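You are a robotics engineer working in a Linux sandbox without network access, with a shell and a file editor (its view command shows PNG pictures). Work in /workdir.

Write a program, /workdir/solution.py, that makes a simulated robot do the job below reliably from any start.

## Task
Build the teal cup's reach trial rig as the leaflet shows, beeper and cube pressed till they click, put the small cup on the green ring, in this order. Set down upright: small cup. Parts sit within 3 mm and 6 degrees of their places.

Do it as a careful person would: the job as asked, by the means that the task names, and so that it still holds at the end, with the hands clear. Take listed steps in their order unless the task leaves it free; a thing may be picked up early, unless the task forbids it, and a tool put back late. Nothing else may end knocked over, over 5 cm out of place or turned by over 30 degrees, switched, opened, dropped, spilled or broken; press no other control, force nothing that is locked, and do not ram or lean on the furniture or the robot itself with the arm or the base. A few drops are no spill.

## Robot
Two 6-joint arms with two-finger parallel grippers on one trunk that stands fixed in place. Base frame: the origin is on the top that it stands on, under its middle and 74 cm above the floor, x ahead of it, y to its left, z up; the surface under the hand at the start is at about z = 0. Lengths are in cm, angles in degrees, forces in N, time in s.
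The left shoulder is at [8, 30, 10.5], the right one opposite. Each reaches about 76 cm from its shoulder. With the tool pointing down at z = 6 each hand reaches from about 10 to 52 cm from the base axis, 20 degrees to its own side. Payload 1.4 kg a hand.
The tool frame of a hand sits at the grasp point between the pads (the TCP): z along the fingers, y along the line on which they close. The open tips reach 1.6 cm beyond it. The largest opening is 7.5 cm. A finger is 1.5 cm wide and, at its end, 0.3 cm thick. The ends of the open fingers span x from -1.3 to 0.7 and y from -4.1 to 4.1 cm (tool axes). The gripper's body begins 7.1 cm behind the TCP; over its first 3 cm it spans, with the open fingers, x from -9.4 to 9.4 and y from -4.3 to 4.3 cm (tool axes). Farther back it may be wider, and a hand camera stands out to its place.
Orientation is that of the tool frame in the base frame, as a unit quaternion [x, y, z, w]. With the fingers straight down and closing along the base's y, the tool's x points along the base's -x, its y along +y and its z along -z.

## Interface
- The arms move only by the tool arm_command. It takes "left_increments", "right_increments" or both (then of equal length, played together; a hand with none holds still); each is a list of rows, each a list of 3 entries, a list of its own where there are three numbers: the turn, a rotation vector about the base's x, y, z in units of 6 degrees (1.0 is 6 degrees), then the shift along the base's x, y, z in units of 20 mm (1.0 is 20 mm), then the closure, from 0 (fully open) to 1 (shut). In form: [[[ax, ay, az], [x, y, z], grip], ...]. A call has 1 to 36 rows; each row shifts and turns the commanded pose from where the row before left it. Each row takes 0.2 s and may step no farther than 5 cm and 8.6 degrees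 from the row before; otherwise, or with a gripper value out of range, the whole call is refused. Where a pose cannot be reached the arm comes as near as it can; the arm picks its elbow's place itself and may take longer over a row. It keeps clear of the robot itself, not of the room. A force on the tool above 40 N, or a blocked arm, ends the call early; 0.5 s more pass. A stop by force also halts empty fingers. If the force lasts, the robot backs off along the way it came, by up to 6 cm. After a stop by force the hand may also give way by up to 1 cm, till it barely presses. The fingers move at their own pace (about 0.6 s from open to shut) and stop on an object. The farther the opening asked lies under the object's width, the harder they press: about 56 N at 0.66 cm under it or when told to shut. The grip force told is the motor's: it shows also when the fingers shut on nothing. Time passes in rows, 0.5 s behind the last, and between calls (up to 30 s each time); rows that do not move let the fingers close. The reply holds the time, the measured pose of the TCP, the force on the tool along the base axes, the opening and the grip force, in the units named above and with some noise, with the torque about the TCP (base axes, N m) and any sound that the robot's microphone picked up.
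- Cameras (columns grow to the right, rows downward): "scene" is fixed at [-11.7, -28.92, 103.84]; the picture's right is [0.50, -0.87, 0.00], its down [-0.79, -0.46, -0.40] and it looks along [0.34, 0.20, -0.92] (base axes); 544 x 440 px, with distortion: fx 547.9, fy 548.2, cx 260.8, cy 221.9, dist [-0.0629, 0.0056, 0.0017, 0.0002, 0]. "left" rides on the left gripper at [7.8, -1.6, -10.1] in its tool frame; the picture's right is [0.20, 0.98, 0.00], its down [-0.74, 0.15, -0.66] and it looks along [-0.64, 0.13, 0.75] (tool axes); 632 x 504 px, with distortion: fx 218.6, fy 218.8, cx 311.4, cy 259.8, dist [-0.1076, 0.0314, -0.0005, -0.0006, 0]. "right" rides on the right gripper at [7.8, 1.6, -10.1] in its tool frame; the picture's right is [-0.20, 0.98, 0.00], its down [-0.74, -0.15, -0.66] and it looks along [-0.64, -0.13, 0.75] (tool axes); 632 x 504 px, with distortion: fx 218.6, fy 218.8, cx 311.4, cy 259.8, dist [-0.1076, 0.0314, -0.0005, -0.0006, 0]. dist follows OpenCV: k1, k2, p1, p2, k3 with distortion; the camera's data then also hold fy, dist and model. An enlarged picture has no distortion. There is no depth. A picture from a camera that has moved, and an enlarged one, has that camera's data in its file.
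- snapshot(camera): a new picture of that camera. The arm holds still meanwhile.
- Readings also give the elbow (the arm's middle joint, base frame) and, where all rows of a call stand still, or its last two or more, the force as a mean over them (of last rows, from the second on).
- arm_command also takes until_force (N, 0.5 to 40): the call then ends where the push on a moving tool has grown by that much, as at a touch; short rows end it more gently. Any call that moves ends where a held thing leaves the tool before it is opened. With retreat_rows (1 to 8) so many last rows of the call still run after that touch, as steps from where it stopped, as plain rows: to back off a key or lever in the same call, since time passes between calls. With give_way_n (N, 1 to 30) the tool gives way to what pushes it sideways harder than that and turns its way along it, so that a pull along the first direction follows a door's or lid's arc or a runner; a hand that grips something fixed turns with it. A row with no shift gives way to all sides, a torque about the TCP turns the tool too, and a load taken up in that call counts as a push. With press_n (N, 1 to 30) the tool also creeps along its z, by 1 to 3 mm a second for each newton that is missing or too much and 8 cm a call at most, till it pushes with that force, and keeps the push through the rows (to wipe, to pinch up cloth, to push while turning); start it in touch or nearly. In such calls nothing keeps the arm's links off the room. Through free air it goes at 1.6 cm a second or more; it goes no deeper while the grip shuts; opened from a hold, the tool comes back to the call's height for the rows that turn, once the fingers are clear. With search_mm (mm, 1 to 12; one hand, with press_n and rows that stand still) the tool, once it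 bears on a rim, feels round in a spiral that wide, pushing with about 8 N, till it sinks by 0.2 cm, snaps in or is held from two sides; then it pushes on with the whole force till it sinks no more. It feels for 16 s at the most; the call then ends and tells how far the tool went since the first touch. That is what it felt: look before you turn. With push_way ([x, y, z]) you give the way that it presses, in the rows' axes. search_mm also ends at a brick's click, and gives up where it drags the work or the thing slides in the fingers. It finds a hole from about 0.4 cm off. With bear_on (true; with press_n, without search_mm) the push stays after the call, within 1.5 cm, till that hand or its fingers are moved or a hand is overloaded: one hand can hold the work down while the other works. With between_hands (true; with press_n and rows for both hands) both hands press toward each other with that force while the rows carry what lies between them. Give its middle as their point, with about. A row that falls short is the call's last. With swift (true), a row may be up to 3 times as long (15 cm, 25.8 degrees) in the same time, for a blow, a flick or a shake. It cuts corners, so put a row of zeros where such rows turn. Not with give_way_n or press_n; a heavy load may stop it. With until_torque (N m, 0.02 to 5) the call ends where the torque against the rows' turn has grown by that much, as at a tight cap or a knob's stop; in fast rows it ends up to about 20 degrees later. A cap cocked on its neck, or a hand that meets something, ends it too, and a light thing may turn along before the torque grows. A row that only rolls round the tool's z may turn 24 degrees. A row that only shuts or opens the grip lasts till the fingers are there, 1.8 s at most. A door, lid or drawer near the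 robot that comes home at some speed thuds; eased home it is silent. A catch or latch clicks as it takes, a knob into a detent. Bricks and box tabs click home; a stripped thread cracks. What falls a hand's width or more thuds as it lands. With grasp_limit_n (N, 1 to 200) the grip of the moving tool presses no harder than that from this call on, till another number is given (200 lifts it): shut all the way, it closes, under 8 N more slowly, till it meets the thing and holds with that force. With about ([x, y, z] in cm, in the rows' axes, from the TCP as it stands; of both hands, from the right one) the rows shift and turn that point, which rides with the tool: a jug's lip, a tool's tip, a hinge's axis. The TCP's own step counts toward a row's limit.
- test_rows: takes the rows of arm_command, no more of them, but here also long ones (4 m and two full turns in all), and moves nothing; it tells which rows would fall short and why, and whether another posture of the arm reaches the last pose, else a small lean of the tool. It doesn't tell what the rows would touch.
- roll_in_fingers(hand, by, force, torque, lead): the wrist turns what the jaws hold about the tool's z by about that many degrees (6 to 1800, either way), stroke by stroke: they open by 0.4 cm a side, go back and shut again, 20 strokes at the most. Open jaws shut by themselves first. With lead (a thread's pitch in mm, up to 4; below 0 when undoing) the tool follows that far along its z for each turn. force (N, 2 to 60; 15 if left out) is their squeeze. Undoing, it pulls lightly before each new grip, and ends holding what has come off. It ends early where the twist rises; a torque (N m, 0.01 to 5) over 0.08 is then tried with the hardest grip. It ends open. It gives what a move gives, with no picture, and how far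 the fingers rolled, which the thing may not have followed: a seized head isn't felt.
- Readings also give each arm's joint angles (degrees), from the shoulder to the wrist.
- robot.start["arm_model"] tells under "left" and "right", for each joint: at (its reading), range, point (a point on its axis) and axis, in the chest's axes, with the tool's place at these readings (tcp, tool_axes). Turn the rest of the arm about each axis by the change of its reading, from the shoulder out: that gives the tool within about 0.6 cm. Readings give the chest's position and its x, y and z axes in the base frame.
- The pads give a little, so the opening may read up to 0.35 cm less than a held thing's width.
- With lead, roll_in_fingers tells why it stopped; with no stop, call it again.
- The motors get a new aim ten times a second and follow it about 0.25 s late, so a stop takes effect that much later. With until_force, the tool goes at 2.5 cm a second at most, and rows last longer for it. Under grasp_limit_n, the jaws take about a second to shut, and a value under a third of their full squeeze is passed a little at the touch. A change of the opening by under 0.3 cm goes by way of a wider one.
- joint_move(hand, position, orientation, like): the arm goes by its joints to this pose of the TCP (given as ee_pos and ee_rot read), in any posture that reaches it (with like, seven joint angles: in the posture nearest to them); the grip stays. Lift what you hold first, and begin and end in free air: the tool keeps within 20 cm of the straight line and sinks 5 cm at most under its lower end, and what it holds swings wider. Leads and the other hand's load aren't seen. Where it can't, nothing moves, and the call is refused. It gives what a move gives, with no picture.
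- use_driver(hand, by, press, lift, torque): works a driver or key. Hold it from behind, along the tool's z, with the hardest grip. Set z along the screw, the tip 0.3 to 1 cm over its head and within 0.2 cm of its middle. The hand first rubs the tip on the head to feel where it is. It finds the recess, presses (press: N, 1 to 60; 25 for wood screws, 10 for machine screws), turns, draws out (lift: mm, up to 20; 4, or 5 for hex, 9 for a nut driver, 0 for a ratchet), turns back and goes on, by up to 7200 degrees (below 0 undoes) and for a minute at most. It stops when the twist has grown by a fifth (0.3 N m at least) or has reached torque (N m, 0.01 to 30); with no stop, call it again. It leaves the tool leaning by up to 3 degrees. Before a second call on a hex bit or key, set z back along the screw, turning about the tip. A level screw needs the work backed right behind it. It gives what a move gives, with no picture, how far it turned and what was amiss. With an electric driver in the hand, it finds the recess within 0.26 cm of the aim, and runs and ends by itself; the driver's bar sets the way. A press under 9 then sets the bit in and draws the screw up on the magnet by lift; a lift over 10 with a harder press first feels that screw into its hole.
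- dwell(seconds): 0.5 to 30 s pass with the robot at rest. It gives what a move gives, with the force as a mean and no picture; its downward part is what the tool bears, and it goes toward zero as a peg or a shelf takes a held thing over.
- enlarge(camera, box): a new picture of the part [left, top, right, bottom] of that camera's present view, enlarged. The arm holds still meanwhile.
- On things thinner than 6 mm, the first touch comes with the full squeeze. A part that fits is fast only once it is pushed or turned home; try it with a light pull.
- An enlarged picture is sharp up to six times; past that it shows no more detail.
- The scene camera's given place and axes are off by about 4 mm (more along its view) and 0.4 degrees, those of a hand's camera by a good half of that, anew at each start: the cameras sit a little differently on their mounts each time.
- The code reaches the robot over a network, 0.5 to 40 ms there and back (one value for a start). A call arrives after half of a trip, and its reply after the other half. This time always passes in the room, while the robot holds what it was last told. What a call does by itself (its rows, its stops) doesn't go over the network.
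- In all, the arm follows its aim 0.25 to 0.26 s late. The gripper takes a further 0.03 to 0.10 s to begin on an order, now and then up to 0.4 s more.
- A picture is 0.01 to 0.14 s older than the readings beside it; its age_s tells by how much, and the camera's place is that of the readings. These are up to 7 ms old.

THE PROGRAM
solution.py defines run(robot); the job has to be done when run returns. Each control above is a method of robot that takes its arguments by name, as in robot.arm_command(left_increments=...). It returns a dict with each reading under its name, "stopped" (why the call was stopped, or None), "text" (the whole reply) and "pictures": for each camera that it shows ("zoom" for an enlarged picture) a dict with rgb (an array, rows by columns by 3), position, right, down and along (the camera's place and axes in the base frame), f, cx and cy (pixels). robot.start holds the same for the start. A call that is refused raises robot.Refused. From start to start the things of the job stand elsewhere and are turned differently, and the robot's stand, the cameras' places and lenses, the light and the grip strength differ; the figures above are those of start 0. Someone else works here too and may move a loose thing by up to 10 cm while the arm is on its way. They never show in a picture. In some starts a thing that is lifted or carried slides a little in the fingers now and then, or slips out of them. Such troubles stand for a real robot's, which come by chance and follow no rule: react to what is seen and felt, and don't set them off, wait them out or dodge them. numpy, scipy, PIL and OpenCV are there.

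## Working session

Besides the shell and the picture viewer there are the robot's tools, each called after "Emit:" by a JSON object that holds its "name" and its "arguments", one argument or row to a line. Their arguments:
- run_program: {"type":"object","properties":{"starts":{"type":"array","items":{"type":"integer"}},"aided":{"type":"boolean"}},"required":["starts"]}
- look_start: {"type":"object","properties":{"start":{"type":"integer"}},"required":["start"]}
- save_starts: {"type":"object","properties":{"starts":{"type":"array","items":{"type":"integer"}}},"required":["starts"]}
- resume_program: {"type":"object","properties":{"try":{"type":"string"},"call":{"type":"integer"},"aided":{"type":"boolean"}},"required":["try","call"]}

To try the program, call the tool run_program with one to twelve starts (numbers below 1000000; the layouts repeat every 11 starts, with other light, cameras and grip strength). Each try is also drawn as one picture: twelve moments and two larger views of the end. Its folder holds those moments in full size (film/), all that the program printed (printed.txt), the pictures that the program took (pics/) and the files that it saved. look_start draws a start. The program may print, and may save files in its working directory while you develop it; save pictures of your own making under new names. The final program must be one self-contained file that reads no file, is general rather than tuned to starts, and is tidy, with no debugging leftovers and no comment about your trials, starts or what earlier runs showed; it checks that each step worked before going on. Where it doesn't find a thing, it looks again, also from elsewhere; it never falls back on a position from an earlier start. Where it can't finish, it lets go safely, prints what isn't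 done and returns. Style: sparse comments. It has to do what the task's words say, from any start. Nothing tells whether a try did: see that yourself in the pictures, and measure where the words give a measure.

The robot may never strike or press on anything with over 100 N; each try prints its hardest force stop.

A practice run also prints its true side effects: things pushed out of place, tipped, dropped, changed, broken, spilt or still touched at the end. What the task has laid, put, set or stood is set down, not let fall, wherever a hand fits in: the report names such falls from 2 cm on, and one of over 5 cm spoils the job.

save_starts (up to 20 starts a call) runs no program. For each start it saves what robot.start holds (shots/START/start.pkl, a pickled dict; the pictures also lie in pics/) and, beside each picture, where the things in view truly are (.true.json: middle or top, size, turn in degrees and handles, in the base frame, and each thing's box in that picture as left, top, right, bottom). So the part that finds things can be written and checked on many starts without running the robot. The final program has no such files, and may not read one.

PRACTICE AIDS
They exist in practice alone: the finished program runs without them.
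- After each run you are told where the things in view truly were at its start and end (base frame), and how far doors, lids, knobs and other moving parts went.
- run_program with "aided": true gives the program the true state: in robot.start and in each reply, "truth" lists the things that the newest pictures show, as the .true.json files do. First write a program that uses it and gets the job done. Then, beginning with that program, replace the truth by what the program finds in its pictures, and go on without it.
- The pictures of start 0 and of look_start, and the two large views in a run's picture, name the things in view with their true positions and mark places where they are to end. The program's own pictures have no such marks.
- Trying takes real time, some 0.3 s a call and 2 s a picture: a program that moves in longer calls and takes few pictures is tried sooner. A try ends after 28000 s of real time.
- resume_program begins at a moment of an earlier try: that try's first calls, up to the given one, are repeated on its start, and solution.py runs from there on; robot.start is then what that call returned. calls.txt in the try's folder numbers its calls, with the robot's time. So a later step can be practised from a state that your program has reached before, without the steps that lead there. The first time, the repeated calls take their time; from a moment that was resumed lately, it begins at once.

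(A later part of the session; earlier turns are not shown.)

Emit:
{"name": "run_program", "arguments": {
  "starts": [109,112,103,41,113,114,115,116,117,118,119,120],
  "aided": true
}}

```text
start 109: the program ran to its end; ended at 438 s after 226 calls; force stops 0; side effects: none; picture: runs/019_start109/film.png
truly, at the start (base frame, cm): trial base middle [23.5, -16.5, 1.8], turned -90.0 degrees; slotted post middle [26.5, 19.6, 6.3], turned -86.0 degrees; slotted post middle [27.1, 13.1, 6.3], turned -86.0 degrees; orange screen middle [33.7, 11.6, 4.6], turned -86.0 degrees; top rail middle [20.2, 11.6, 2.3], turned -86.0 degrees; marker cube middle [27.5, 7.6, 2.6], turned -86.0 degrees; blue beeper middle [28.0, 1.2, 2.0], turned -86.0 degrees; small cup middle [20.2, -44.0, 4.1], turned -144.0 degrees; green ring top [21.0, -20.5, 1.4], turned -90.0 degrees; yellow wooden block middle [33.0, 29.0, 2.0], turned -76.0 degrees; red tomato tub middle [38.0, -38.6, 4.1], turned -19.0 degrees; trial rig leaflet middle [53.4, 16.8, 13.3], turned -90.0 degrees; blue wooden block middle [28.0, 40.0, 2.0], turned -93.0 degrees; microphone mute button middle [50.6, -16.0, 4.3], slid to -0.0 (shut 0.0, open 0.2); microphone middle [47.5, -14.4, 2.8], turned -26.0 degrees; red wooden block middle [23.0, 32.0, 2.0], turned -110.0 degrees
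truly, at the end (base frame, cm): trial base middle [23.5, -16.5, 1.8], turned -90.0 degrees; slotted post middle [29.0, -8.5, 6.9], turned 180.0 degrees; slotted post middle [29.0, -24.6, 6.9], turned -90.0 degrees; orange screen middle [28.9, -16.6, 7.4], turned -90.0 degrees; top rail middle [28.9, -16.5, 12.9], turned -90.0 degrees; marker cube middle [28.9, -16.5, 15.0], turned -90.0 degrees; blue beeper middle [21.5, -10.5, 2.6], turned -89.0 degrees; small cup middle [21.0, -20.5, 5.5], turned -34.0 degrees; blue wooden block middle [28.0, 40.0, 2.0], turned -93.0 degrees; green wooden block middle [22.0, 50.0, 2.0], turned -59.0 degrees; yellow corn tub middle [23.0, 62.0, 2.8], turned -60.0 degrees; cereal bowl middle [52.0, 47.0, 3.4], turned -90.0 degrees; yellow wooden block middle [33.0, 29.0, 2.0], turned -76.0 degrees; red wooden block middle [23.0, 32.0, 2.0], turned -110.0 degrees; foam windscreen middle [42.0, -11.7, 3.7], turned -26.0 degrees; grey tray middle [47.0, 73.0, 1.8], turned 0.0 degrees
truly, parts that move: microphone mute button slides from 0 (shut) to 2 (open) mm: -0 at the start, -0 to -0 on the way, -0 at the end
OK    !! SCAN 44 post 2 0.3
   !! SCAN 186 cube 0.3

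start 112: the program ran to its end; ended at 423 s after 223 calls; force stops 0; side effects: none; picture: runs/019_start112/film.png
truly, at the start (base frame, cm): trial base middle [23.6, -18.4, 1.8], turned -75.0 degrees; slotted post middle [29.6, 17.6, 6.3], turned -95.0 degrees; slotted post middle [29.0, 11.2, 6.3], turned -95.0 degrees; orange screen middle [35.3, 8.6, 4.6], turned -95.0 degrees; top rail middle [22.0, 10.7, 2.3], turned -95.0 degrees; marker cube middle [28.6, 5.7, 2.6], turned -95.0 degrees; blue beeper middle [28.0, -0.8, 2.0], turned -95.0 degrees; small cup middle [27.7, -41.5, 4.1], turned -96.0 degrees; green ring top [22.2, -22.9, 1.4], turned -75.0 degrees; yellow wooden block middle [33.0, 29.0, 2.0], turned -76.0 degrees; blue wooden block middle [28.0, 40.0, 2.0], turned -93.0 degrees; trial rig leaflet middle [53.0, 16.5, 13.3], turned -90.0 degrees; microphone mute button middle [50.6, -16.0, 4.3], slid to -0.0 (shut 0.0, open 0.2); red wooden block middle [23.0, 32.0, 2.0], turned -110.0 degrees; microphone middle [47.5, -14.4, 2.8], turned -26.0 degrees; foam windscreen middle [42.0, -11.7, 3.7], turned -26.0 degrees
truly, at the end (base frame, cm): trial base middle [23.6, -18.4, 1.8], turned -75.0 degrees; slotted post middle [26.8, -9.2, 6.9], turned -165.0 degrees; slotted post middle [30.9, -24.7, 6.9], turned -75.0 degrees; orange screen middle [28.8, -17.1, 7.4], turned -75.0 degrees; top rail middle [28.8, -17.0, 12.9], turned -75.0 degrees; marker cube middle [28.8, -17.0, 15.0], turned -75.0 degrees; blue beeper middle [20.1, -13.1, 2.6], turned -88.0 degrees; small cup middle [22.3, -22.9, 5.5], turned 11.0 degrees; green ring top [22.2, -22.9, 1.4], turned -75.0 degrees; blue wooden block middle [28.0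, 40.0, 2.0], turned -93.0 degrees; green wooden block middle [22.0, 50.0, 2.0], turned -59.0 degrees; yellow corn tub middle [23.0, 62.0, 2.8], turned -60.0 degrees; cereal bowl middle [52.0, 47.0, 3.4], turned -90.0 degrees; yellow wooden block middle [33.0, 29.0, 2.0], turned -76.0 degrees; red wooden block middle [23.0, 32.0, 2.0], turned -110.0 degrees; foam windscreen middle [42.0, -11.7, 3.7], turned -26.0 degrees
truly, parts that move: microphone mute button slides from 0 (shut) to 2 (open) mm: -0 at the start, -0 to -0 on the way, -0 at the end
OK    !! SCAN 42 post 2 0.9
   !! SCAN 46 post 2 0.3
   !! SCAN 210 cup 0.9

start 103: the program ran to its end; ended at 428 s after 217 calls; force stops 0; side effects: none; picture: runs/019_start103/film.png
truly, at the start (base frame, cm): trial base middle [24.1, -19.8, 1.8], turned -93.0 degrees; slotted post middle [27.6, 19.6, 6.3], turned -97.0 degrees; slotted post middle [26.8, 13.2, 6.3], turned -97.0 degrees; orange screen middle [33.0, 10.4, 4.6], turned -97.0 degrees; top rail middle [19.7, 13.1, 2.3], turned -97.0 degrees; marker cube middle [26.1, 7.7, 2.6], turned -97.0 degrees; blue beeper middle [25.3, 1.3, 2.0], turned -97.0 degrees; small cup middle [28.2, -44.7, 4.1], turned -133.0 degrees; green ring top [21.4, -23.6, 1.4], turned -93.0 degrees; yellow wooden block middle [33.0, 29.0, 2.0], turned -76.0 degrees; blue wooden block middle [28.0, 40.0, 2.0], turned -93.0 degrees; trial rig leaflet middle [53.0, 16.5, 13.3], turned -90.0 degrees; red tomato tub middle [45.2, -44.9, 4.1], turned -36.0 degrees; microphone mute button middle [50.6, -16.0, 4.3], slid to -0.0 (shut 0.0, open 0.2); red wooden block middle [23.0, 32.0, 2.0], turned -110.0 degrees; microphone middle [47.5, -14.4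, 2.8], turned -26.0 degrees
truly, at the end (base frame, cm): trial base middle [24.1, -19.8, 1.8], turned -93.0 degrees; slotted post middle [30.1, -12.1, 6.9], turned 177.0 degrees; slotted post middle [29.1, -28.1, 6.9], turned -93.0 degrees; orange screen middle [29.6, -20.2, 7.4], turned -93.0 degrees; top rail middle [29.6, -20.1, 12.9], turned -93.0 degrees; marker cube middle [29.6, -20.1, 15.0], turned -94.0 degrees; blue beeper middle [22.5, -13.6, 2.6], turned -109.0 degrees; small cup middle [21.5, -23.6, 5.5], turned -77.0 degrees; green ring top [21.4, -23.6, 1.4], turned -93.0 degrees; blue wooden block middle [28.0, 40.0, 2.0], turned -93.0 degrees; green wooden block middle [22.0, 50.0, 2.0], turned -59.0 degrees; cereal bowl middle [52.0, 47.0, 3.4], turned -90.0 degrees; yellow wooden block middle [33.0, 29.0, 2.0], turned -76.0 degrees; red wooden block middle [23.0, 32.0, 2.0], turned -110.0 degrees; foam windscreen middle [42.0, -11.7, 3.7], turned -26.0 degrees; grey tray middle [47.0, 73.0, 1.8], turned 0.0 degrees
truly, parts that move: microphone mute button slides from 0 (shut) to 2 (open) mm: -0 at the start, -0 to -0 on the way, -0 at the end
OK    !! SCAN 44 post 2 1.2
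   !! SLID post 2 [-0.47  0.04  0.47 -0.4  -5.45  0.12]
   !! SCAN 48 post 2 0.3
   !! SCAN 205 cup 0.3

start 41: the program ran to its end; ended at 438 s after 216 calls; force stops 0; side effects: none; picture: runs/019_start41/film.png
truly, at the start (base frame, cm): trial base middle [23.4, -36.0, 1.8], turned -92.0 degrees; slotted post middle [22.3, 5.3, 6.3], turned -102.0 degrees; slotted post middle [21.0, -1.1, 6.3], turned -102.0 degrees; orange screen middle [27.0, -4.4, 4.6], turned -102.0 degrees; top rail middle [14.0, -0.7, 2.3], turned -102.0 degrees; marker cube middle [19.9, -6.5, 2.6], turned -102.0 degrees; blue beeper middle [18.6, -12.8, 2.0], turned -102.0 degrees; small cup middle [23.9, -56.7, 4.1], turned -82.0 degrees; green ring top [20.8, -39.9, 1.4], turned -92.0 degrees; foam windscreen middle [42.0, -21.7, 3.7], turned -26.0 degrees; microphone middle [47.5, -24.4, 2.8], turned -26.0 degrees; microphone mute button middle [50.6, -26.0, 4.3], slid to -0.0 (shut 0.0, open 0.2); blue wooden block middle [28.0, 30.0, 2.0], turned -93.0 degrees; yellow wooden block middle [33.0, 19.0, 2.0], turned -76.0 degrees; cereal bowl middle [52.0, 37.0, 3.4], turned -90.0 degrees; red wooden block middle [23.0, 22.0, 2.0], turned -110.0 degrees
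truly, at the end (base frame, cm): trial base middle [23.4, -36.0, 1.8], turned -92.0 degrees; slotted post middle [29.1, -28.1, 6.9], turned -92.0 degrees; slotted post middle [28.7, -44.1, 6.9], turned -92.0 degrees; orange screen middle [28.9, -36.1, 7.4], turned 88.0 degrees; top rail middle [28.9, -36.2, 12.9], turned -92.0 degrees; marker cube middle [28.9, -36.2, 15.0], turned 88.0 degrees; blue beeper middle [21.6, -29.9, 2.6], turned -154.0 degrees; small cup middle [20.9, -39.9, 5.5], turned -46.0 degrees; green ring top [20.8, -39.9, 1.4], turned -92.0 degrees; yellow corn tub middle [23.0, 52.0, 2.8], turned -60.0 degrees; green wooden block middle [22.0, 40.0, 2.0], turned -59.0 degrees; blue wooden block middle [28.0, 30.0, 2.0], turned -93.0 degrees; grey tray middle [47.0, 63.0, 1.8], turned 0.0 degrees; cereal bowl middle [52.0, 37.0, 3.4], turned -90.0 degrees; red wooden block middle [23.0, 22.0, 2.0], turned -110.0 degrees; yellow wooden block middle [33.0, 19.0, 2.0], turned -76.0 degrees
truly, parts that move: microphone mute button slides from 0 (shut) to 2 (open) mm: -0 at the start, -0 to -0 on the way, -0 at the end
OK    !! SCAN 47 post 2 0.3

start 113: the program ran to its end; ended at 434 s after 223 calls; force stops 0; side effects: none; picture: runs/019_start113/film.png
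truly, at the start (base frame, cm): trial base middle [22.6, -44.6, 1.8], turned -107.0 degrees; slotted post middle [21.5, -2.6, 6.3], turned -90.0 degrees; slotted post middle [21.5, -9.1, 6.3], turned -90.0 degrees; orange screen middle [27.9, -11.1, 4.6], turned -90.0 degrees; top rail middle [14.4, -10.1, 2.3], turned -90.0 degrees; marker cube middle [21.4, -14.6, 2.6], turned -90.0 degrees; blue beeper middle [21.4, -21.1, 2.0], turned -90.0 degrees; small cup middle [25.6, -67.4, 4.1], turned -95.0 degrees; foam windscreen middle [42.0, -31.7, 3.7], turned -26.0 degrees; microphone middle [47.5, -34.4, 2.8], turned -26.0 degrees; microphone mute button middle [50.6, -36.0, 4.3], slid to -0.0 (shut 0.0, open 0.2); cereal bowl middle [52.0, 27.0, 3.4], turned -90.0 degrees; blue wooden block middle [28.0, 20.0, 2.0], turned -93.0 degrees; green wooden block middle [22.0, 30.0, 2.0], turned -59.0 degrees; yellow corn tub middle [23.0, 42.0, 2.8], turned -60.0 degrees; yellow wooden block middle [33.0, 9.0, 2.0], turned -76.0 degrees
truly, at the end (base frame, cm): trial base middle [22.6, -44.6, 1.8], turned -107.0 degrees; slotted post middle [30.2, -38.6, 6.9], turned -107.0 degrees; slotted post middle [25.5, -53.9, 6.9], turned -107.0 degrees; orange screen middle [27.8, -46.3, 7.4], turned 73.0 degrees; top rail middle [27.8, -46.2, 12.9], turned -107.0 degrees; marker cube middle [27.8, -46.2, 15.0], turned 73.0 degrees; blue beeper middle [22.5, -38.3, 2.6], turned -152.0 degrees; small cup middle [19.1, -47.7, 5.5], turned -70.0 degrees; green ring top [19.0, -47.7, 1.4], turned -107.0 degrees; yellow corn tub middle [23.0, 42.0, 2.8], turned -60.0 degrees; grey tray middle [47.0, 53.0, 1.8], turned 0.0 degrees; green wooden block middle [22.0, 30.0, 2.0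], turned -59.0 degrees; cereal bowl middle [52.0, 27.0, 3.4], turned -90.0 degrees; foam windscreen middle [42.0, -31.7, 3.7], turned -26.0 degrees; blue wooden block middle [28.0, 20.0, 2.0], turned -93.0 degrees; red tomato tub middle [41.3, -59.5, 4.1], turned 25.0 degrees
truly, parts that move: microphone mute button slides from 0 (shut) to 2 (open) mm: -0 at the start, -0 to -0 on the way, -0 at the end
OK    !! SCAN 176 cube 0.6
   !! SCAN 203 cup 0.3

start 114: the program ran to its end; ended at 461 s after 234 calls; force stops 0; side effects: none; picture: runs/019_start114/film.png
truly, at the start (base frame, cm): trial base middle [24.1, -19.8, 1.8], turned -93.0 degrees; slotted post middle [27.6, 19.6, 6.3], turned -97.0 degrees; slotted post middle [26.8, 13.2, 6.3], turned -97.0 degrees; orange screen middle [33.0, 10.4, 4.6], turned -97.0 degrees; top rail middle [19.7, 13.1, 2.3], turned -97.0 degrees; marker cube middle [26.1, 7.7, 2.6], turned -97.0 degrees; blue beeper middle [25.3, 1.3, 2.0], turned -97.0 degrees; small cup middle [28.2, -44.7, 4.1], turned -133.0 degrees; green ring top [21.4, -23.6, 1.4], turned -93.0 degrees; yellow wooden block middle [33.0, 29.0, 2.0], turned -76.0 degrees; blue wooden block middle [28.0, 40.0, 2.0], turned -93.0 degrees; trial rig leaflet middle [53.0, 16.5, 13.3], turned -90.0 degrees; red tomato tub middle [45.2, -44.9, 4.1], turned -36.0 degrees; microphone mute button middle [50.6, -16.0, 4.3], slid to -0.0 (shut 0.0, open 0.2); red wooden block middle [23.0, 32.0, 2.0], turned -110.0 degrees; microphone middle [47.5, -14.4, 2.8], turned -26.0 degrees
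truly, at the end (base frame, cm): trial base middle [24.1, -19.7, 1.8], turned -93.0 degrees; slotted post middle [30.1, -12.1, 6.9], turned 177.0 degrees; slotted post middle [29.2, -28.1, 6.9], turned -93.0 degrees; orange screen middle [29.6, -20.2, 7.4], turned -93.0 degrees; top rail middle [29.6, -20.1, 12.9], turned -93.0 degrees; marker cube middle [29.6, -20.1, 15.0], turned -93.0 degrees; blue beeper middle [22.5, -13.6, 2.6], turned -108.0 degrees; small cup middle [21.5, -23.6, 5.5], turned -71.0 degrees; green ring top [21.4, -23.6, 1.4], turned -93.0 degrees; blue wooden block middle [28.0, 40.0, 2.0], turned -93.0 degrees; green wooden block middle [22.0, 50.0, 2.0], turned -59.0 degrees; cereal bowl middle [52.0, 47.0, 3.4], turned -90.0 degrees; red wooden block middle [23.0, 32.0, 2.0], turned -110.0 degrees; yellow wooden block middle [33.0, 29.0, 2.0], turned -76.0 degrees; foam windscreen middle [42.0, -11.7, 3.7], turned -26.0 degrees; grey tray middle [47.0, 73.0, 1.8], turned 0.0 degrees
truly, parts that move: microphone mute button slides from 0 (shut) to 2 (open) mm: -0 at the start, -0 to -0 on the way, -0 at the end
OK    !! SCAN 78 post 1 0.3
   !! SCAN 195 cube 0.3
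   !! SCAN 197 cube 0.3

start 115: the program ran to its end; ended at 331 s after 200 calls; force stops 0; side effects: none; picture: runs/019_start115/film.png
truly, at the start (base frame, cm): trial base middle [21.8, -34.9, 1.8], turned -94.0 degrees; slotted post middle [20.3, 7.8, 6.3], turned -98.0 degrees; slotted post middle [19.4, 1.4, 6.3], turned -98.0 degrees; orange screen middle [25.5, -1.6, 4.6], turned -98.0 degrees; top rail middle [12.3, 1.4, 2.3], turned -98.0 degrees; marker cube middle [18.6, -4.1, 2.6], turned -98.0 degrees; blue beeper middle [17.6, -10.5, 2.0], turned -98.0 degrees; small cup middle [25.4, -57.1, 4.1], turned -130.0 degrees; green ring top [19.0, -38.7, 1.4], turned -94.0 degrees; foam windscreen middle [42.0, -21.7, 3.7], turned -26.0 degrees; microphone middle [47.5, -24.4, 2.8], turned -26.0 degrees; microphone mute button middle [50.6, -26.0, 4.3], slid to -0.0 (shut 0.0, open 0.2); blue wooden block middle [28.0, 30.0, 2.0], turned -93.0 degrees; yellow wooden block middle [33.0, 19.0, 2.0], turned -76.0 degrees; cereal bowl middle [52.0, 37.0, 3.4], turned -90.0 degrees; red wooden block middle [23.0, 22.0, 2.0], turned -110.0 degrees
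truly, at the end (base frame, cm): trial base middle [21.8, -34.9, 1.8], turned -94.0 degrees; slotted post middle [20.3, 7.8, 6.3], turned -98.0 degrees; slotted post middle [19.4, 1.4, 6.3], turned -98.0 degrees; orange screen middle [25.5, -1.6, 4.6], turned -98.0 degrees; top rail middle [12.3, 1.4, 2.3], turned -98.0 degrees; marker cube middle [18.6, -4.1, 2.6], turned -98.0 degrees; blue beeper middle [20.0, -24.1, 2.6], turned -58.0 degrees; small cup middle [25.4, -57.1, 4.1], turned -130.0 degrees; green ring top [19.0, -38.7, 1.4], turned -94.0 degrees; yellow corn tub middle [23.0, 52.0, 2.8], turned -60.0 degrees; foam windscreen middle [42.0, -21.7, 3.7], turned -26.0 degrees; green wooden block middle [22.0, 40.0, 2.0], turned -59.0 degrees; microphone middle [47.5, -24.4, 2.8], turned -26.0 degrees; microphone mute button middle [50.6, -26.0, 4.3], slid to -0.0 (shut 0.0, open 0.2); blue wooden block middle [28.0, 30.0, 2.0], turned -93.0 degrees; grey tray middle [47.0, 63.0, 1.8], turned 0.0 degrees
truly, parts that move: microphone mute button slides from 0 (shut) to 2 (open) mm: -0 at the start, -0 to -0 on the way, -0 at the end
OK the beeper could not be lined up; trying again
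   !! recover beeper 59
the beeper could not be lined up; trying again
   !! recover beeper 90
the beeper could not be lined up; trying again
   !! recover beeper 121
the beeper could not be lined up; trying again
   !! recover beeper 149
the beeper could not be lined up; trying again
   !! recover beeper 186
Stopped: the beeper could not be put in its place.
Not in place: post 1, post 2, cube, beeper, screen, rail, cup

start 116: the program ran to its end; ended at 419 s after 209 calls; force stops 0; side effects: none; picture: runs/019_start116/film.png
truly, at the start (base frame, cm): trial base middle [22.9, -18.2, 1.8], turned -93.0 degrees; slotted post middle [21.9, 17.0, 6.3], turned -88.0 degrees; slotted post middle [22.1, 10.5, 6.3], turned -88.0 degrees; orange screen middle [28.7, 8.7, 4.6], turned -88.0 degrees; top rail middle [15.2, 9.2, 2.3], turned -88.0 degrees; marker cube middle [22.3, 5.0, 2.6], turned -88.0 degrees; blue beeper middle [22.5, -1.5, 2.0], turned -88.0 degrees; small cup middle [25.3, -45.2, 4.1], turned -128.0 degrees; green ring top [20.2, -22.1, 1.4], turned -93.0 degrees; yellow wooden block middle [33.0, 29.0, 2.0], turned -76.0 degrees; blue wooden block middle [28.0, 40.0, 2.0], turned -93.0 degrees; trial rig leaflet middle [53.0, 16.5, 13.3], turned -90.0 degrees; microphone mute button middle [50.6, -16.0, 4.3], slid to -0.0 (shut 0.0, open 0.2); red wooden block middle [23.0, 32.0, 2.0], turned -110.0 degrees; microphone middle [47.5, -14.4, 2.8], turned -26.0 degrees; foam windscreen middle [42.0, -11.7, 3.7], turned -26.0 degrees
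truly, at the end (base frame, cm): trial base middle [22.9, -18.2, 1.8], turned -93.0 degrees; slotted post middle [28.8, -10.5, 6.9], turned -93.0 degrees; slotted post middle [28.0, -26.5, 6.9], turned -93.0 degrees; orange screen middle [28.3, -18.6, 7.4], turned -93.0 degrees; top rail middle [28.4, -18.5, 12.9], turned -93.0 degrees; marker cube middle [28.4, -18.5, 15.0], turned -93.0 degrees; blue beeper middle [21.2, -12.1, 2.6], turned -94.0 degrees; small cup middle [20.2, -22.1, 5.5], turned 19.0 degrees; green ring top [20.2, -22.1, 1.4], turned -93.0 degrees; blue wooden block middle [28.0, 40.0, 2.0], turned -93.0 degrees; green wooden block middle [22.0, 50.0, 2.0], turned -59.0 degrees; yellow corn tub middle [23.0, 62.0, 2.8], turned -60.0 degrees; cereal bowl middle [52.0, 47.0, 3.4], turned -90.0 degrees; red wooden block middle [23.0, 32.0, 2.0], turned -110.0 degrees; yellow wooden block middle [33.0, 29.0, 2.0], turned -76.0 degrees; foam windscreen middle [42.0, -11.7, 3.7], turned -26.0 degrees
truly, parts that move: microphone mute button slides from 0 (shut) to 2 (open) mm: -0 at the start, -0 to -0 on the way, -0 at the end
OK    !! SCAN 168 cube 0.3

start 117: the program ran to its end; ended at 457 s after 233 calls; force stops 0; side effects: none; picture: runs/019_start117/film.png
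truly, at the start (base frame, cm): trial base middle [23.2, -41.6, 1.8], turned -90.0 degrees; slotted post middle [30.4, -0.7, 6.3], turned -99.0 degrees; slotted post middle [29.4, -7.1, 6.3], turned -99.0 degrees; orange screen middle [35.5, -10.0, 4.6], turned -99.0 degrees; top rail middle [22.3, -7.0, 2.3], turned -99.0 degrees; marker cube middle [28.6, -12.5, 2.6], turned -99.0 degrees; blue beeper middle [27.6, -19.0, 2.0], turned -99.0 degrees; small cup middle [26.7, -63.5, 4.1], turned -97.0 degrees; green ring top [20.7, -45.6, 1.4], turned -90.0 degrees; foam windscreen middle [42.0, -31.7, 3.7], turned -26.0 degrees; microphone middle [47.5, -34.4, 2.8], turned -26.0 degrees; microphone mute button middle [50.6, -36.0, 4.3], slid to -0.0 (shut 0.0, open 0.2); cereal bowl middle [52.0, 27.0, 3.4], turned -90.0 degrees; blue wooden block middle [28.0, 20.0, 2.0], turned -93.0 degrees; green wooden block middle [22.0, 30.0, 2.0], turned -59.0 degrees; yellow corn tub middle [23.0, 42.0, 2.8], turned -60.0 degrees
truly, at the end (base frame, cm): trial base middle [23.2, -41.6, 1.8], turned -90.0 degrees; slotted post middle [28.8, -33.6, 6.9], turned -90.0 degrees; slotted post middle [28.7, -49.7, 6.9], turned -90.0 degrees; orange screen middle [28.7, -41.7, 7.4], turned 90.0 degrees; top rail middle [28.7, -41.7, 12.9], turned -90.0 degrees; marker cube middle [28.7, -41.7, 15.0], turned 90.0 degrees; blue beeper middle [21.3, -35.6, 2.6], turned -139.0 degrees; small cup middle [20.8, -45.6, 5.5], turned -77.0 degrees; green ring top [20.7, -45.6, 1.4], turned -90.0 degrees; yellow corn tub middle [23.0, 42.0, 2.8], turned -60.0 degrees; grey tray middle [47.0, 53.0, 1.8], turned 0.0 degrees; green wooden block middle [22.0, 30.0, 2.0], turned -59.0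 degrees; cereal bowl middle [52.0, 27.0, 3.4], turned -90.0 degrees; foam windscreen middle [42.0, -31.7, 3.7], turned -26.0 degrees; blue wooden block middle [28.0, 20.0, 2.0], turned -93.0 degrees; microphone middle [47.5, -34.4, 2.8], turned -26.0 degrees
truly, parts that move: microphone mute button slides from 0 (shut) to 2 (open) mm: -0 at the start, -0 to -0 on the way, -0 at the end
OK    !! SCAN 125 screen 0.3
   !! SCAN 217 cup 0.3

start 118: the program ran to its end; ended at 405 s after 156 calls; force stops 0; side effects: none; picture: runs/019_start118/film.png
truly, at the start (base frame, cm): trial base middle [23.4, -36.0, 1.8], turned -92.0 degrees; slotted post middle [22.3, 5.3, 6.3], turned -102.0 degrees; slotted post middle [21.0, -1.1, 6.3], turned -102.0 degrees; orange screen middle [27.0, -4.4, 4.6], turned -102.0 degrees; top rail middle [14.0, -0.7, 2.3], turned -102.0 degrees; marker cube middle [19.9, -6.5, 2.6], turned -102.0 degrees; blue beeper middle [18.6, -12.8, 2.0], turned -102.0 degrees; small cup middle [23.9, -56.7, 4.1], turned -82.0 degrees; green ring top [20.8, -39.9, 1.4], turned -92.0 degrees; foam windscreen middle [42.0, -21.7, 3.7], turned -26.0 degrees; microphone middle [47.5, -24.4, 2.8], turned -26.0 degrees; microphone mute button middle [50.6, -26.0, 4.3], slid to -0.0 (shut 0.0, open 0.2); blue wooden block middle [28.0, 30.0, 2.0], turned -93.0 degrees; yellow wooden block middle [33.0, 19.0, 2.0], turned -76.0 degrees; cereal bowl middle [52.0, 37.0, 3.4], turned -90.0 degrees; red wooden block middle [23.0, 22.0, 2.0], turned -110.0 degrees
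truly, at the end (base frame, cm): trial base middle [23.4, -36.0, 1.8], turned -92.0 degrees; slotted post middle [22.3, 5.3, 6.3], turned -102.0 degrees; slotted post middle [21.0, -1.1, 6.3], turned -102.0 degrees; orange screen middle [27.0, -4.4, 4.6], turned -102.0 degrees; top rail middle [14.0, -0.7, 2.3], turned -102.0 degrees; marker cube middle [19.9, -6.5, 2.6], turned -102.0 degrees; blue beeper middle [25.3, -18.8, 1.2], turned 106.0 degrees; small cup middle [23.9, -56.7, 4.1], turned -82.0 degrees; green ring top [20.8, -39.9, 1.4], turned -92.0 degrees; yellow corn tub middle [23.0, 52.0, 2.8], turned -60.0 degrees; green wooden block middle [22.0, 40.0, 2.0], turned -59.0 degrees; grey tray middle [47.0, 63.0, 1.8], turned 0.0 degrees; blue wooden block middle [28.0, 30.0, 2.0], turned -93.0 degrees; cereal bowl middle [52.0, 37.0, 3.4], turned -90.0 degrees; red wooden block middle [23.0, 22.0, 2.0], turned -110.0 degrees; foam windscreen middle [42.0, -21.7, 3.7], turned -26.0 degrees
truly, parts that move: microphone mute button slides from 0 (shut) to 2 (open) mm: -0 at the start, -0 to -0 on the way, -0 at the end
OK the beeper has left the fingers; trying again
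   !! recover beeper 16
   !! look_at 19
   !! look_at 21
   !! look_at 23
   !! find beeper
   !! look_at 27
   !! look_at 29
   !! look_at 31
   !! look_at 33
   !! look_at 35
   !! look_at 37
the beeper could not be picked up; trying again
   !! recover beeper 74
   !! look_at 76
   !! look_at 78
   !! look_at 80
   !! find beeper
   !! look_at 84
   !! look_at 86
   !! look_at 88
   !! look_at 90
   !! look_at 92
   !! look_at 94
the beeper could not be picked up; trying again
   !! recover beeper 131
   !! look_at 133
   !! look_at 135
   !! look_at 137
   !! find beeper
   !! look_at 141
   !! look_at 143
   !! look_at 145
   !! look_at 147

start 119: the program ran to its end; ended at 421 s after 213 calls; force stops 0; side effects: none; picture: runs/019_start119/film.png
truly, at the start (base frame, cm): trial base middle [24.5, -39.9, 1.8], turned -84.0 degrees; slotted post middle [17.6, -1.1, 6.3], turned -91.0 degrees; slotted post middle [17.6, -7.6, 6.3], turned -91.0 degrees; orange screen middle [24.0, -9.6, 4.6], turned -91.0 degrees; top rail middle [10.6, -8.5, 2.3], turned -91.0 degrees; marker cube middle [17.5, -13.1, 2.6], turned -91.0 degrees; blue beeper middle [17.4, -19.6, 2.0], turned -91.0 degrees; small cup middle [26.8, -61.4, 4.1], turned -115.0 degrees; green ring top [22.4, -44.1, 1.4], turned -84.0 degrees; foam windscreen middle [42.0, -31.7, 3.7], turned -26.0 degrees; microphone middle [47.5, -34.4, 2.8], turned -26.0 degrees; microphone mute button middle [50.6, -36.0, 4.3], slid to -0.0 (shut 0.0, open 0.2); cereal bowl middle [52.0, 27.0, 3.4], turned -90.0 degrees; blue wooden block middle [28.0, 20.0, 2.0], turned -93.0 degrees; green wooden block middle [22.0, 30.0, 2.0], turned -59.0 degrees; yellow corn tub middle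 [23.0, 42.0, 2.8], turned -60.0 degrees
truly, at the end (base frame, cm): trial base middle [24.5, -39.9, 1.8], turned -84.0 degrees; slotted post middle [29.2, -31.3, 6.9], turned -84.0 degrees; slotted post middle [30.8, -47.3, 6.9], turned -84.0 degrees; orange screen middle [29.9, -39.3, 7.4], turned 96.0 degrees; top rail middle [30.0, -39.3, 12.9], turned -84.0 degrees; marker cube middle [30.0, -39.3, 15.0], turned 96.0 degrees; blue beeper middle [21.9, -34.1, 2.6], turned -143.0 degrees; small cup middle [22.5, -44.2, 5.5], turned -64.0 degrees; green ring top [22.4, -44.1, 1.4], turned -84.0 degrees; cereal bowl middle [52.0, 27.0, 3.4], turned -90.0 degrees; blue wooden block middle [28.0, 20.0, 2.0], turned -93.0 degrees; green wooden block middle [22.0, 30.0, 2.0], turned -59.0 degrees; yellow corn tub middle [23.0, 42.0, 2.8], turned -60.0 degrees; yellow wooden block middle [33.0, 9.0, 2.0], turned -76.0 degrees; red wooden block middle [23.0, 12.0, 2.0], turned -110.0 degrees; grey tray middle [47.0, 53.0, 1.8], turned 0.0 degrees
truly, parts that move: microphone mute button slides from 0 (shut) to 2 (open) mm: -0 at the start, -0 to -0 on the way, -0 at the end
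OK    !! SCAN 43 post 2 2.1
   !! SLID post 2 [-0.35  0.1  -0.13 -0.66 -3.84  0.29]
   !! SCAN 45 post 2 1.8
   !! SCAN 112 screen 0.3
   !! SCAN 143 rail 0.3

start 120: the program ran to its end; ended at 445 s after 224 calls; force stops 0; side effects: none; picture: runs/019_start120/film.png
truly, at the start (base frame, cm): trial base middle [23.5, -16.5, 1.8], turned -90.0 degrees; slotted post middle [26.5, 19.6, 6.3], turned -86.0 degrees; slotted post middle [27.1, 13.1, 6.3], turned -86.0 degrees; orange screen middle [33.7, 11.6, 4.6], turned -86.0 degrees; top rail middle [20.2, 11.6, 2.3], turned -86.0 degrees; marker cube middle [27.5, 7.6, 2.6], turned -86.0 degrees; blue beeper middle [28.0, 1.2, 2.0], turned -86.0 degrees; small cup middle [20.2, -44.0, 4.1], turned -144.0 degrees; green ring top [21.0, -20.5, 1.4], turned -90.0 degrees; yellow wooden block middle [33.0, 29.0, 2.0], turned -76.0 degrees; red tomato tub middle [38.0, -38.6, 4.1], turned -19.0 degrees; trial rig leaflet middle [53.4, 16.8, 13.3], turned -90.0 degrees; blue wooden block middle [28.0, 40.0, 2.0], turned -93.0 degrees; microphone mute button middle [50.6, -16.0, 4.3], slid to -0.0 (shut 0.0, open 0.2); microphone middle [47.5, -14.4, 2.8], turned -26.0 degrees; red wooden block middle [23.0, 32.0, 2.0], turned -110.0 degrees
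truly, at the end (base frame, cm): trial base middle [23.5, -16.5, 1.8], turned -90.0 degrees; slotted post middle [29.0, -8.5, 6.9], turned -180.0 degrees; slotted post middle [29.0, -24.5, 6.9], turned -90.0 degrees; orange screen middle [29.0, -16.6, 7.4], turned -90.0 degrees; top rail middle [28.9, -16.5, 12.9], turned -90.0 degrees; marker cube middle [28.9, -16.5, 15.0], turned -90.0 degrees; blue beeper middle [21.5, -10.5, 2.6], turned -88.0 degrees; small cup middle [21.0, -20.5, 5.5], turned -81.0 degrees; green ring top [21.0, -20.5, 1.4], turned -90.0 degrees; blue wooden block middle [28.0, 40.0, 2.0], turned -93.0 degrees; green wooden block middle [22.0, 50.0, 2.0], turned -59.0 degrees; yellow corn tub middle [23.0, 62.0, 2.8], turned -60.0 degrees; cereal bowl middle [52.0, 47.0, 3.4], turned -90.0 degrees; yellow wooden block middle [33.0, 29.0, 2.0], turned -76.0 degrees; foam windscreen middle [42.0, -11.7, 3.7], turned -26.0 degrees; grey tray middle [47.0, 73.0, 1.8], turned 0.0 degrees
truly, parts that move: microphone mute button slides from 0 (shut) to 2 (open) mm: -0 at the start, -0 to -0 on the way, -0 at the end
OK    !! 191 arm_command stopped in row 9 (right hand): the held thing left the tool; the commanded pose is now the measurethe arm was stopped: stopped in row 9 (right hand): the held thing left the tool; the commanded pose is now the measured   !! recover cup 191
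   !! find cup
   !! SCAN 208 cup 0.3
```

```bash
cd /workdir && sed -n '1,75p' runs/019_start115/debug.txt | sed 's/ lead \[[^]]*\]//; s/  */ /g' | cut -c1-190
```

```text
 [2] travel at [ 20.17 -31.71 17.58] F [1.1 0.7 0.8] w 7.49 
 fit1 [3] v2 fingers:0.48/160 dcam [0.22 0.09 0.22] [ 0.11 -0.05 -0.03]
 fit2 [3] v1 base:0.79/258 dcam [-0.82 0.09 -0.45] [-0.02 -4.04 -0.38]
 fit3 [3] v1 board:0.56/18 cube:0.87/11 beeper:0.88/36 screen:0.71/17 rail:0.00/0 dcam [ 0.05 0.19 -0.03] [ 0.05 -0.11 -2.11]
 fit4 [3] v1 board:0.01/46 cube:0.00/29 beeper:0.00/50 screen:0.00/26 rail:0.06/27 dcam [0.01 0.04 0. ] [ 0.01 -0. -0.13]
 fit5 [3] v1 board:0.07/53 cube:0.05/11 beeper:0.38/17 screen:0.00/13 rail:0.11/14 dcam [ 0.12 -0.07 0.01] [-0.03 0.02 0.87]
 fit6 [3] v1 board:0.01/51 cube:0.00/28 beeper:0.00/49 screen:0.00/30 rail:0.06/48 dcam [-0.34 -0.44 -0.01] [-0.1 0.02 0.28]
 fit7 [3] v1 board:0.06/42 cube:0.04/37 beeper:0.18/33 screen:0.04/7 rail:0.04/21 dcam [-0.21 0.22 -0. ] [ 0.14 0.02 -3.93]
 fit8 [3] v1 cup:0.59/89 dcam [0.01 0.03 0. ] [-0.01 0.01 0.04]
 fit9 [3] v1 cup:0.56/92 dcam [-0.5 0.44 -0.02] [ 0.07 0.01 -1.15]
 fit10 [3] v1 cup:0.59/89 dcam [-0.13 0.56 -0.01] [ 0.07 0.01 -0.06]
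 fit11 [3] v1 cup:0.61/89 dcam [0.38 0.24 0.01] [0.01 0. 1.2 ]
 fit12 [3] v1 cup:0.61/89 dcam [0.65 0.48 0.02] [0.06 0.01 2.12]
{'base': ([21.9, -34.2, 0.0], -97), 'board': ([21.7, 0.3, 0.0], -102), 'post 1': ([23.0, 8.7, 0.8], -102), 'post 2': ([21.6, 2.3, 0.8], -102), 'cube': ([20.5, -3.0, 0.8], -102), 'beeper': ([
 grasp yaw 78 lean 0
 [4] travel at [ 18.85 -10.06 14.46] F [-0.3 -1.1 -0.4] w 7.49 
 fit13 [5] v1 base:0.62/23 board:0.50/47 post 1:0.91/20 post 2:0.84/66 cube:0.84/44 beeper:0.89/57 screen:0.73/33 rail:0.61/33 dcam [ 1.04 0.8 -0.69] [ 0.89 0.87 -0.17]
== pick beeper call 5 t=30.6 cpu=25
 grasp yaw 79 lean 0
 [6] travel at [19.37 -9.93 6.85] F [1. 0.2 0.2] w 6.1 
 fit14 [7] v1 board:0.69/28 post 1:0.00/0 post 2:0.93/18 cube:0.92/60 beeper:0.87/66 screen:0.49/8 rail:0.61/16 dcam [-0.07 -0.07 -0.03] [-0.07 0.1 -0.14]
 fit15 [8] v2 board:0.75/71 post 1:0.00/0 post 2:0.94/17 cube:0.80/138 beeper:0.59/302 screen:0.49/10 rail:0.56/16 dcam [-0.02 -0.06 -0.13] [ 0.23 -0.08 -0.15]
 [9] straight at [ 19.28 -10.02 5.35] F [ 0.2 -0.2 0.6] w 6.1 
 [10] straight at [ 19.27 -10.05 3.3 ] F [0.5 0. 0.1] w 6.1 
 fit16 [11] v1 board:0.72/24 beeper:0.78/80 dcam [ 0. 0.02 -0. ] [-0.07 -0.01 0.04]
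 [12] jaws at [ 19.31 -10.07 3.31] F [0.5 0.2 2.4] w 3.83 
 [13] straight at [ 19.27 -10.06 5.55] F [-0.4 -0.1 -1.4] w 3.83 
 fit17 [14] v1 beeper:0.78/63 dcam [0. 0. 0.] [0. 0. 0.]
 grip [-0.22 0.02 2.48] d [-0.04 0.02 -0. -0.02 -0.65 -0. ] 
== place beeper call 14 t=41.8 cpu=30
 [15] travel at [ 20.93 -28.19 6.58] F [ 0.7 0.9 -0.2] w 3.83 rel [-0.13 -0.02 2.7 ] tilt [-0.11 0.11] yaw 0.3
 fit18 [16] v1 beeper:0.72/63 dcam [0. 0. 0.] [0. 0. 0.]
 grip [-0.25 0.01 2.52] d [-0.03 -0. 0.03 0. 0.33 0. ] rel [-0.13 0.02 2.71] tilt [0.19 0.29] yaw 0.3
 fit19 [16] v1 base:0.76/278 beeper:0.73/63 dcam [-0.38 -0.04 -0.01] [0.43 0.16 0.53]
 grip [-0.25 0.01 2.53] d [-0. -0. 0.01 0. 0.06 0. ] rel [-0.29 -0.49 2.68] tilt [ 0.41 -0.12] yaw 0.6
 fit20 [17] v2 base:0.66/478 beeper:0.59/234 dcam [-0.08 -0.11 -0.05] [ 0.18 -0.23 0.03]
 grip [-0.28 0.03 2.56] d [-0.03 0.02 0.03 -0. 0.27 -0.01] rel [-0.25 -0.53 2.64] tilt [ 0.43 -0.18] yaw 0.9
 [18] straight at [ 20.55 -28.52 6.09] F [3.6 2.8 6.5] w 3.83 rel [ 0.12 -0.45 2.13] tilt [1.01 0.32] yaw 0.0
 [19] nudge at [ 20.54 -28.55 6.08] F [4.3 1.4 7.8] w 3.83 rel [ 0.15 -0.46 2.11] tilt [1.01 0.31] yaw -0.1
 [20] nudge at [ 20.53 -28.56 6.07] F [6.6 2.5 8.7] w 3.83 rel [ 0.17 -0.47 2.11] tilt [1.05 0.37] yaw -0.0
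 [21] nudge at [ 20.53 -28.56 6.07] F [6.8 1.8 8.4] w 3.83 rel [ 0.17 -0.47 2.11] tilt [1.05 0.37] yaw -0.0
 fit21 [22] v1 beeper:0.70/63 dcam [0. 0. 0.] [0. 0. 0.]
 grip [-0.26 0.01 2.55] d [ 0.03 -0.01 -0.01 0.01 0.05 0.01] rel [ 0.2 -0.47 2.12] tilt [1.1 0.42] yaw -0.1
 fit22 [22] v1 base:0.77/288 beeper:0.70/63 dcam [-0.03 0.03 0.03] [ 0.05 0.06 -0.12]
 grip [-0.25 0.01 2.55] d [ 0. -0. -0. 0. 0. 0.] rel [ 0.17 -0.51 2.15] tilt [1.16 0.38] yaw -0.2
 fit23 [23] v2 base:0.71/458 beeper:0.58/234 dcam [-0.02 -0.05 -0.01] [ 0.07 -0.06 0.07]
 grip [-0.29 0.03 2.57] d [-0.04 0.01 0.03 -0.01 -0.03 -0.01] rel [ 0.17 -0.5 2.12] tilt [1.08 0.29] yaw -0.1
 [24] straight at [ 20.5 -28.49 6.1 ] F [5.1 3. 7.4] w 3.83 rel [ 0.07 -0.51 2.12] tilt [ 1.18 -0.07] yaw 0.0
 [25] nudge at [ 20.47 -28.49 6.08] F [6.9 4.1 8.9] w 3.83 rel [ 0.08 -0.54 2.1 ] tilt [ 1.22 -0.06] yaw 0.0
 [26] nudge at [ 20.47 -28.5 6.08] F [7.2 3.8 8.8] w 3.83 rel [ 0.08 -0.54 2.1 ] tilt [ 1.22 -0.05] yaw 0.0
 [27] nudge at [ 20.47 -28.5 6.08] F [6.7 3.3 9.6] w 3.83 rel [ 0.09 -0.54 2.1 ] tilt [ 1.22 -0.05] yaw -0.0
 fit24 [28] v1 beeper:0.71/63 dcam [0. 0. 0.] [0. 0. 0.]
 grip [-0.26 0.01 2.56] d [ 0.03 -0.01 -0.02 0. -0.03 0.01] rel [ 0.11 -0.55 2.12] tilt [ 1.2 -0.05] yaw -0.0
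 fit25 [28] v1 base:0.76/283 beeper:0.71/63 dcam [0.01 0.02 0.02] [ 0. 0.03 -0.04]
 grip [-0.26 0.01 2.55] d [ 0. -0. -0. -0. -0.02 0. ] rel [ 0.1 -0.55 2.14] tilt [ 1.22 -0.06] yaw -0.1
 fit26 [29] v2 base:0.71/454 beeper:0.58/234 dcam [-0.01 -0.02 -0.01] [ 0.01 -0. 0.04]
 grip [-0.29 0.03 2.57] d [-0.03 0.01 0.02 -0. 0. -0.01] rel [ 0.09 -0.53 2.1 ] tilt [ 1.21 -0.07] yaw -0.0
 [30] straight at [ 20.48 -28.53 6.1 ] F [5.8 3.4 7.8] w 3.83 rel [ 0.12 -0.53 2.12] tilt [1.22 0.04] yaw -0.1
 [31] nudge at [ 20.47 -28.53 6.09] F [6.6 2.6 6.7] w 3.83 rel [ 0.12 -0.54 2.11] tilt [1.25 0.03] yaw -0.1
 [32] nudge at [ 20.47 -28.53 6.09] F [6.4 2. 6.8] w 3.83 rel [ 0.12 -0.54 2.11] tilt [1.25 0.03] yaw -0.1
 [33] nudge at [ 20.47 -28.53 6.09] F [6.3 1.7 7.3] w 3.83 rel [ 0.12 -0.54 2.11] tilt [1.25 0.03] yaw -0.1
 fit27 [34] v1 beeper:0.71/63 dcam [0. 0. 0.] [0. 0. 0.]
 grip [-0.26 0.01 2.56] d [ 0.03 -0.01 -0.01 0. -0.02 0.01] rel [ 0.14 -0.55 2.13] tilt [1.23 0.04] yaw -0.1
 fit28 [34] v1 base:0.77/285 beeper:0.71/63 dcam [0.01 0.02 0. ] [ 0.03 0.02 -0.01]
 grip [-0.26 0.01 2.56] d [ 0. -0. -0. 0. -0.01 0. ] rel [ 0.12 -0.54 2.13] tilt [ 1.24 -0. ] yaw -0.1
 fit29 [35] v2 base:0.71/452 beeper:0.58/234 dcam [-0.01 -0.03 -0.01] [ 0.02 -0.01 0.04]
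 grip [-0.29 0.03 2.57] d [-0.03 0.01 0.02 -0. 0.01 -0.01] rel [ 0.11 -0.53 2.1 ] tilt [ 1.24 -0.02] yaw -0.1
 [36] straight at [ 20.48 -28.6 6.08] F [5.5 1.3 4.5] w 3.83 rel [ 0.2 -0.51 2.1 ] tilt [1.16 0.37] yaw -0.0
 [37] nudge at [ 20.46 -28.58 6.07] F [6.4 1.5 6.3] w 3.83 rel [ 0.18 -0.54 2.09] tilt [1.21 0.39] yaw 0.1
 [38] nudge at [ 20.46 -28.58 6.07] F [6.6 0.1 5.3] w 3.83 rel [ 0.18 -0.54 2.09] tilt [1.21 0.39] yaw 0.1
 [39] nudge at [ 20.46 -28.58 6.07] F [7.2 1.5 7.2] w 3.83 rel [ 0.18 -0.54 2.09] tilt [1.21 0.39] yaw 0.1
 fit30 [40] v1 beeper:0.70/63 dcam [0. 0. 0.] [0. 0. 0.]
 grip [-0.26 0.01 2.56] d [ 0.03 -0.01 -0.01 0. -0.05 0.01] rel [ 0.21 -0.55 2.11] tilt [1.17 0.39] yaw 0.1
 fit31 [40] v1 base:0.74/287 beeper:0.70/63 dcam [0.01 0.01 0.01] [ 0.03 -0.01 -0.13]
 grip [-0.26 0.01 2.56] d [ 0. -0. -0. 0. -0.02 0. ] rel [ 0.21 -0.54 2.13] tilt [1.14 0.36] yaw -0.1
```

```bash
cd /workdir && sed -n '/== pick beeper/,$p' runs/019_start118/debug.txt | head -90 | sed 's/ lead \[[^]]*\]//; s/  */ /g; s/ dcam.*//' | cut -c1-150
```

```text
== pick beeper call 5 t=28.3 cpu=23
 grasp yaw 77 lean 0
 [6] travel at [ 18.63 -13.03 6.72] F [-0.4 0.7 0.4] w 6.1 
 fit11 [7] v1 board:0.74/31 post 1:0.00/0 post 2:0.96/19 cube:0.95/52 beeper:0.91/67 screen:0.80/9 rail:0.70/16
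 fit12 [8] v2 board:0.77/75 post 1:0.00/0 post 2:0.97/18 cube:0.80/126 beeper:0.58/300 screen:0.79/11 rail:0.57/16
 [9] straight at [ 18.45 -13.1 5.3 ] F [ 0.7 -0.3 1. ] w 6.1 
 [10] straight at [ 18.58 -13.14 3.44] F [0.3 0.4 0.3] w 6.1 
 fit13 [11] v1 board:0.71/24 beeper:0.83/80
 [12] nudge at [ 18.46 -13.09 3.4 ] F [ 0.8 1.6 -0.7] w 6.1 
 [13] jaws at [ 18.42 -13.04 3.39] F [0.5 1. 0.6] w 3.86 
 [14] straight at [ 18.49 -13.01 5.76] F [-0.2 -0.3 -1.1] w 3.86 
 fit14 [15] v1 beeper:0.83/64
 grip [-0.2 0. 2.54] d [ 0.01 0. -0.02 -0. -0.59 -0. ] 
== place beeper call 15 t=40.5 cpu=28
 [16] travel at [ 21.06 -30.14 6.65] F [1.9 0.3 0.4] w 0.0 rel [0.07 0.01 2.71] tilt [-0.36 0.22] yaw -0.2
the beeper has left the fingers; trying again
 !! recover beeper 16
 [17] jaws at [ 20.96 -30.13 6.55] F [ 0.2 -0.3 0.1] w 5.28 
 [18] straight at [ 20.98 -30.12 9.74] F [-1. -0.2 -1.2] w 5.28 
 fit15 [19] v1 base:0.83/279 beeper:0.01/57
 fit16 [19] v1 base:0.83/277 beeper:0.01/56
 !! look_at 19
 [20] travel at [ 19.22 -31.56 18.24] F [-0.2 0.7 -1.2] w 5.28 
 fit17 [21] v1 base:0.83/216
 fit18 [21] v1 base:0.83/216 beeper:0.00/52
 fit19 [21] v1 base:0.83/216 beeper:0.00/53
 !! look_at 21
 [22] travel at [ 20.36 -32.39 18.23] F [-1.4 0.4 -0.9] w 5.28 
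 fit20 [23] v1 base:0.83/230
 fit21 [23] v1 base:0.83/230 beeper:0.00/53
 fit22 [23] v1 base:0.83/232 beeper:0.00/53
 !! look_at 23
 [24] travel at [ 18.7 -30.39 18.24] F [-0.3 0.8 0.6] w 5.28 
 fit23 [25] v1 base:0.80/208
== pick beeper call 25 t=61.1 cpu=36
 grasp yaw -3 lean 0
 [26] travel at [ 20.96 -29.96 7.31] F [-0.1 0.1 0.7] w 6.06 
 fit24 [27] v1 base:0.83/239 beeper:0.00/58
 fit25 [27] v1 base:0.84/229 beeper:0.04/63
 !! find beeper
 fit26 [27] v1 base:0.83/240 board:0.57/23 post 1:0.00/0 post 2:0.00/0 cube:0.81/4 screen:0.93/10 rail:0.00/0
 fit27 [27] v1 beeper:0.39/59
 fit28 [27] v1 beeper:0.02/55
 fit29 [27] v1 beeper:0.00/62
 fit30 [27] v1 beeper:0.01/58
 fit31 [27] v1 beeper:0.02/67
 !! look_at 27
 [28] travel at [ 19.41 -31.64 18.03] F [-0.7 0.2 -1.2] w 6.06 
 fit32 [29] v1 base:0.83/216 board:0.61/27 post 1:0.00/0 post 2:1.00/1 cube:0.72/56 screen:0.89/26 rail:0.00/0
 fit33 [29] v1 beeper:0.41/58
 fit34 [29] v1 beeper:0.02/57
 fit35 [29] v1 beeper:0.00/58
 fit36 [29] v1 beeper:0.00/58
 fit37 [29] v1 beeper:0.00/58
 !! look_at 29
 [30] travel at [ 20.4 -32.3 18.18] F [-0.6 0.8 -0.6] w 6.06 
 fit38 [31] v1 base:0.84/228 board:0.62/32 post 1:0.48/40 post 2:0.74/42 cube:0.85/61 screen:0.77/26 rail:0.85/45
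 fit39 [31] v1 beeper:0.40/58
 fit40 [31] v1 beeper:0.00/33
 fit41 [31] v1 beeper:0.00/55
 fit42 [31] v1 beeper:0.01/57
 fit43 [31] v1 beeper:0.01/57
 !! look_at 31
 [32] travel at [ 18.66 -30.41 18.31] F [-0.6 -0.9 0.9] w 6.06 
 fit44 [33] v1 base:0.79/212 board:0.46/9 post 1:0.00/0 post 2:0.00/0 cube:0.00/0 screen:0.95/8 rail:0.00/0
 fit45 [33] v1 beeper:0.41/58
 fit46 [33] v1 beeper:0.05/57
 fit47 [33] v1 beeper:0.00/56
 fit48 [33] v1 beeper:0.00/58
 fit49 [33] v1 beeper:0.01/55
 !! look_at 33
 [34] travel at [ 19.61 -31.66 17.48] F [0.6 0. 0.9] w 6.06 
 fit50 [35] v1 base:0.85/220 board:0.61/26 post 1:0.00/0 post 2:0.00/0 cube:0.75/49 screen:0.89/24 rail:0.00/0
 fit51 [35] v1 beeper:0.40/58
 fit52 [35] v1 beeper:0.02/56
 fit53 [35] v1 beeper:0.02/55
 fit54 [35] v1 beeper:0.01/58
 fit55 [35] v1 beeper:0.00/58
 !! look_at 35
 [36] travel at [19.66 -3.35 17.47] F [-0.1 -1.8 -1. ] w 6.06 
 fit56 [37] v1 base:0.78/132 board:0.36/63 post 1:0.52/59 post 2:0.61/69 cube:0.92/62 screen:0.91/34 rail:0.60/67
 fit57 [37] v1 beeper:0.38/55
 fit58 [37] v1 beeper:0.08/58
 fit59 [37] v1 beeper:0.00/50
 fit60 [37] v1 beeper:0.02/58
 fit61 [37] v1 beeper:0.00/43
 !! look_at 37
 [38] travel at [ 19.69 -53.73 17.66] F [1.4 0.1 1.2] w 6.06 
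 fit62 [39] v1 base:0.85/182 board:0.00/1 post 1:0.00/0 post 2:0.00/0 cube:0.00/0 screen:0.00/0 rail:0.00/0
 fit63 [39] v1 beeper:0.02/58
```

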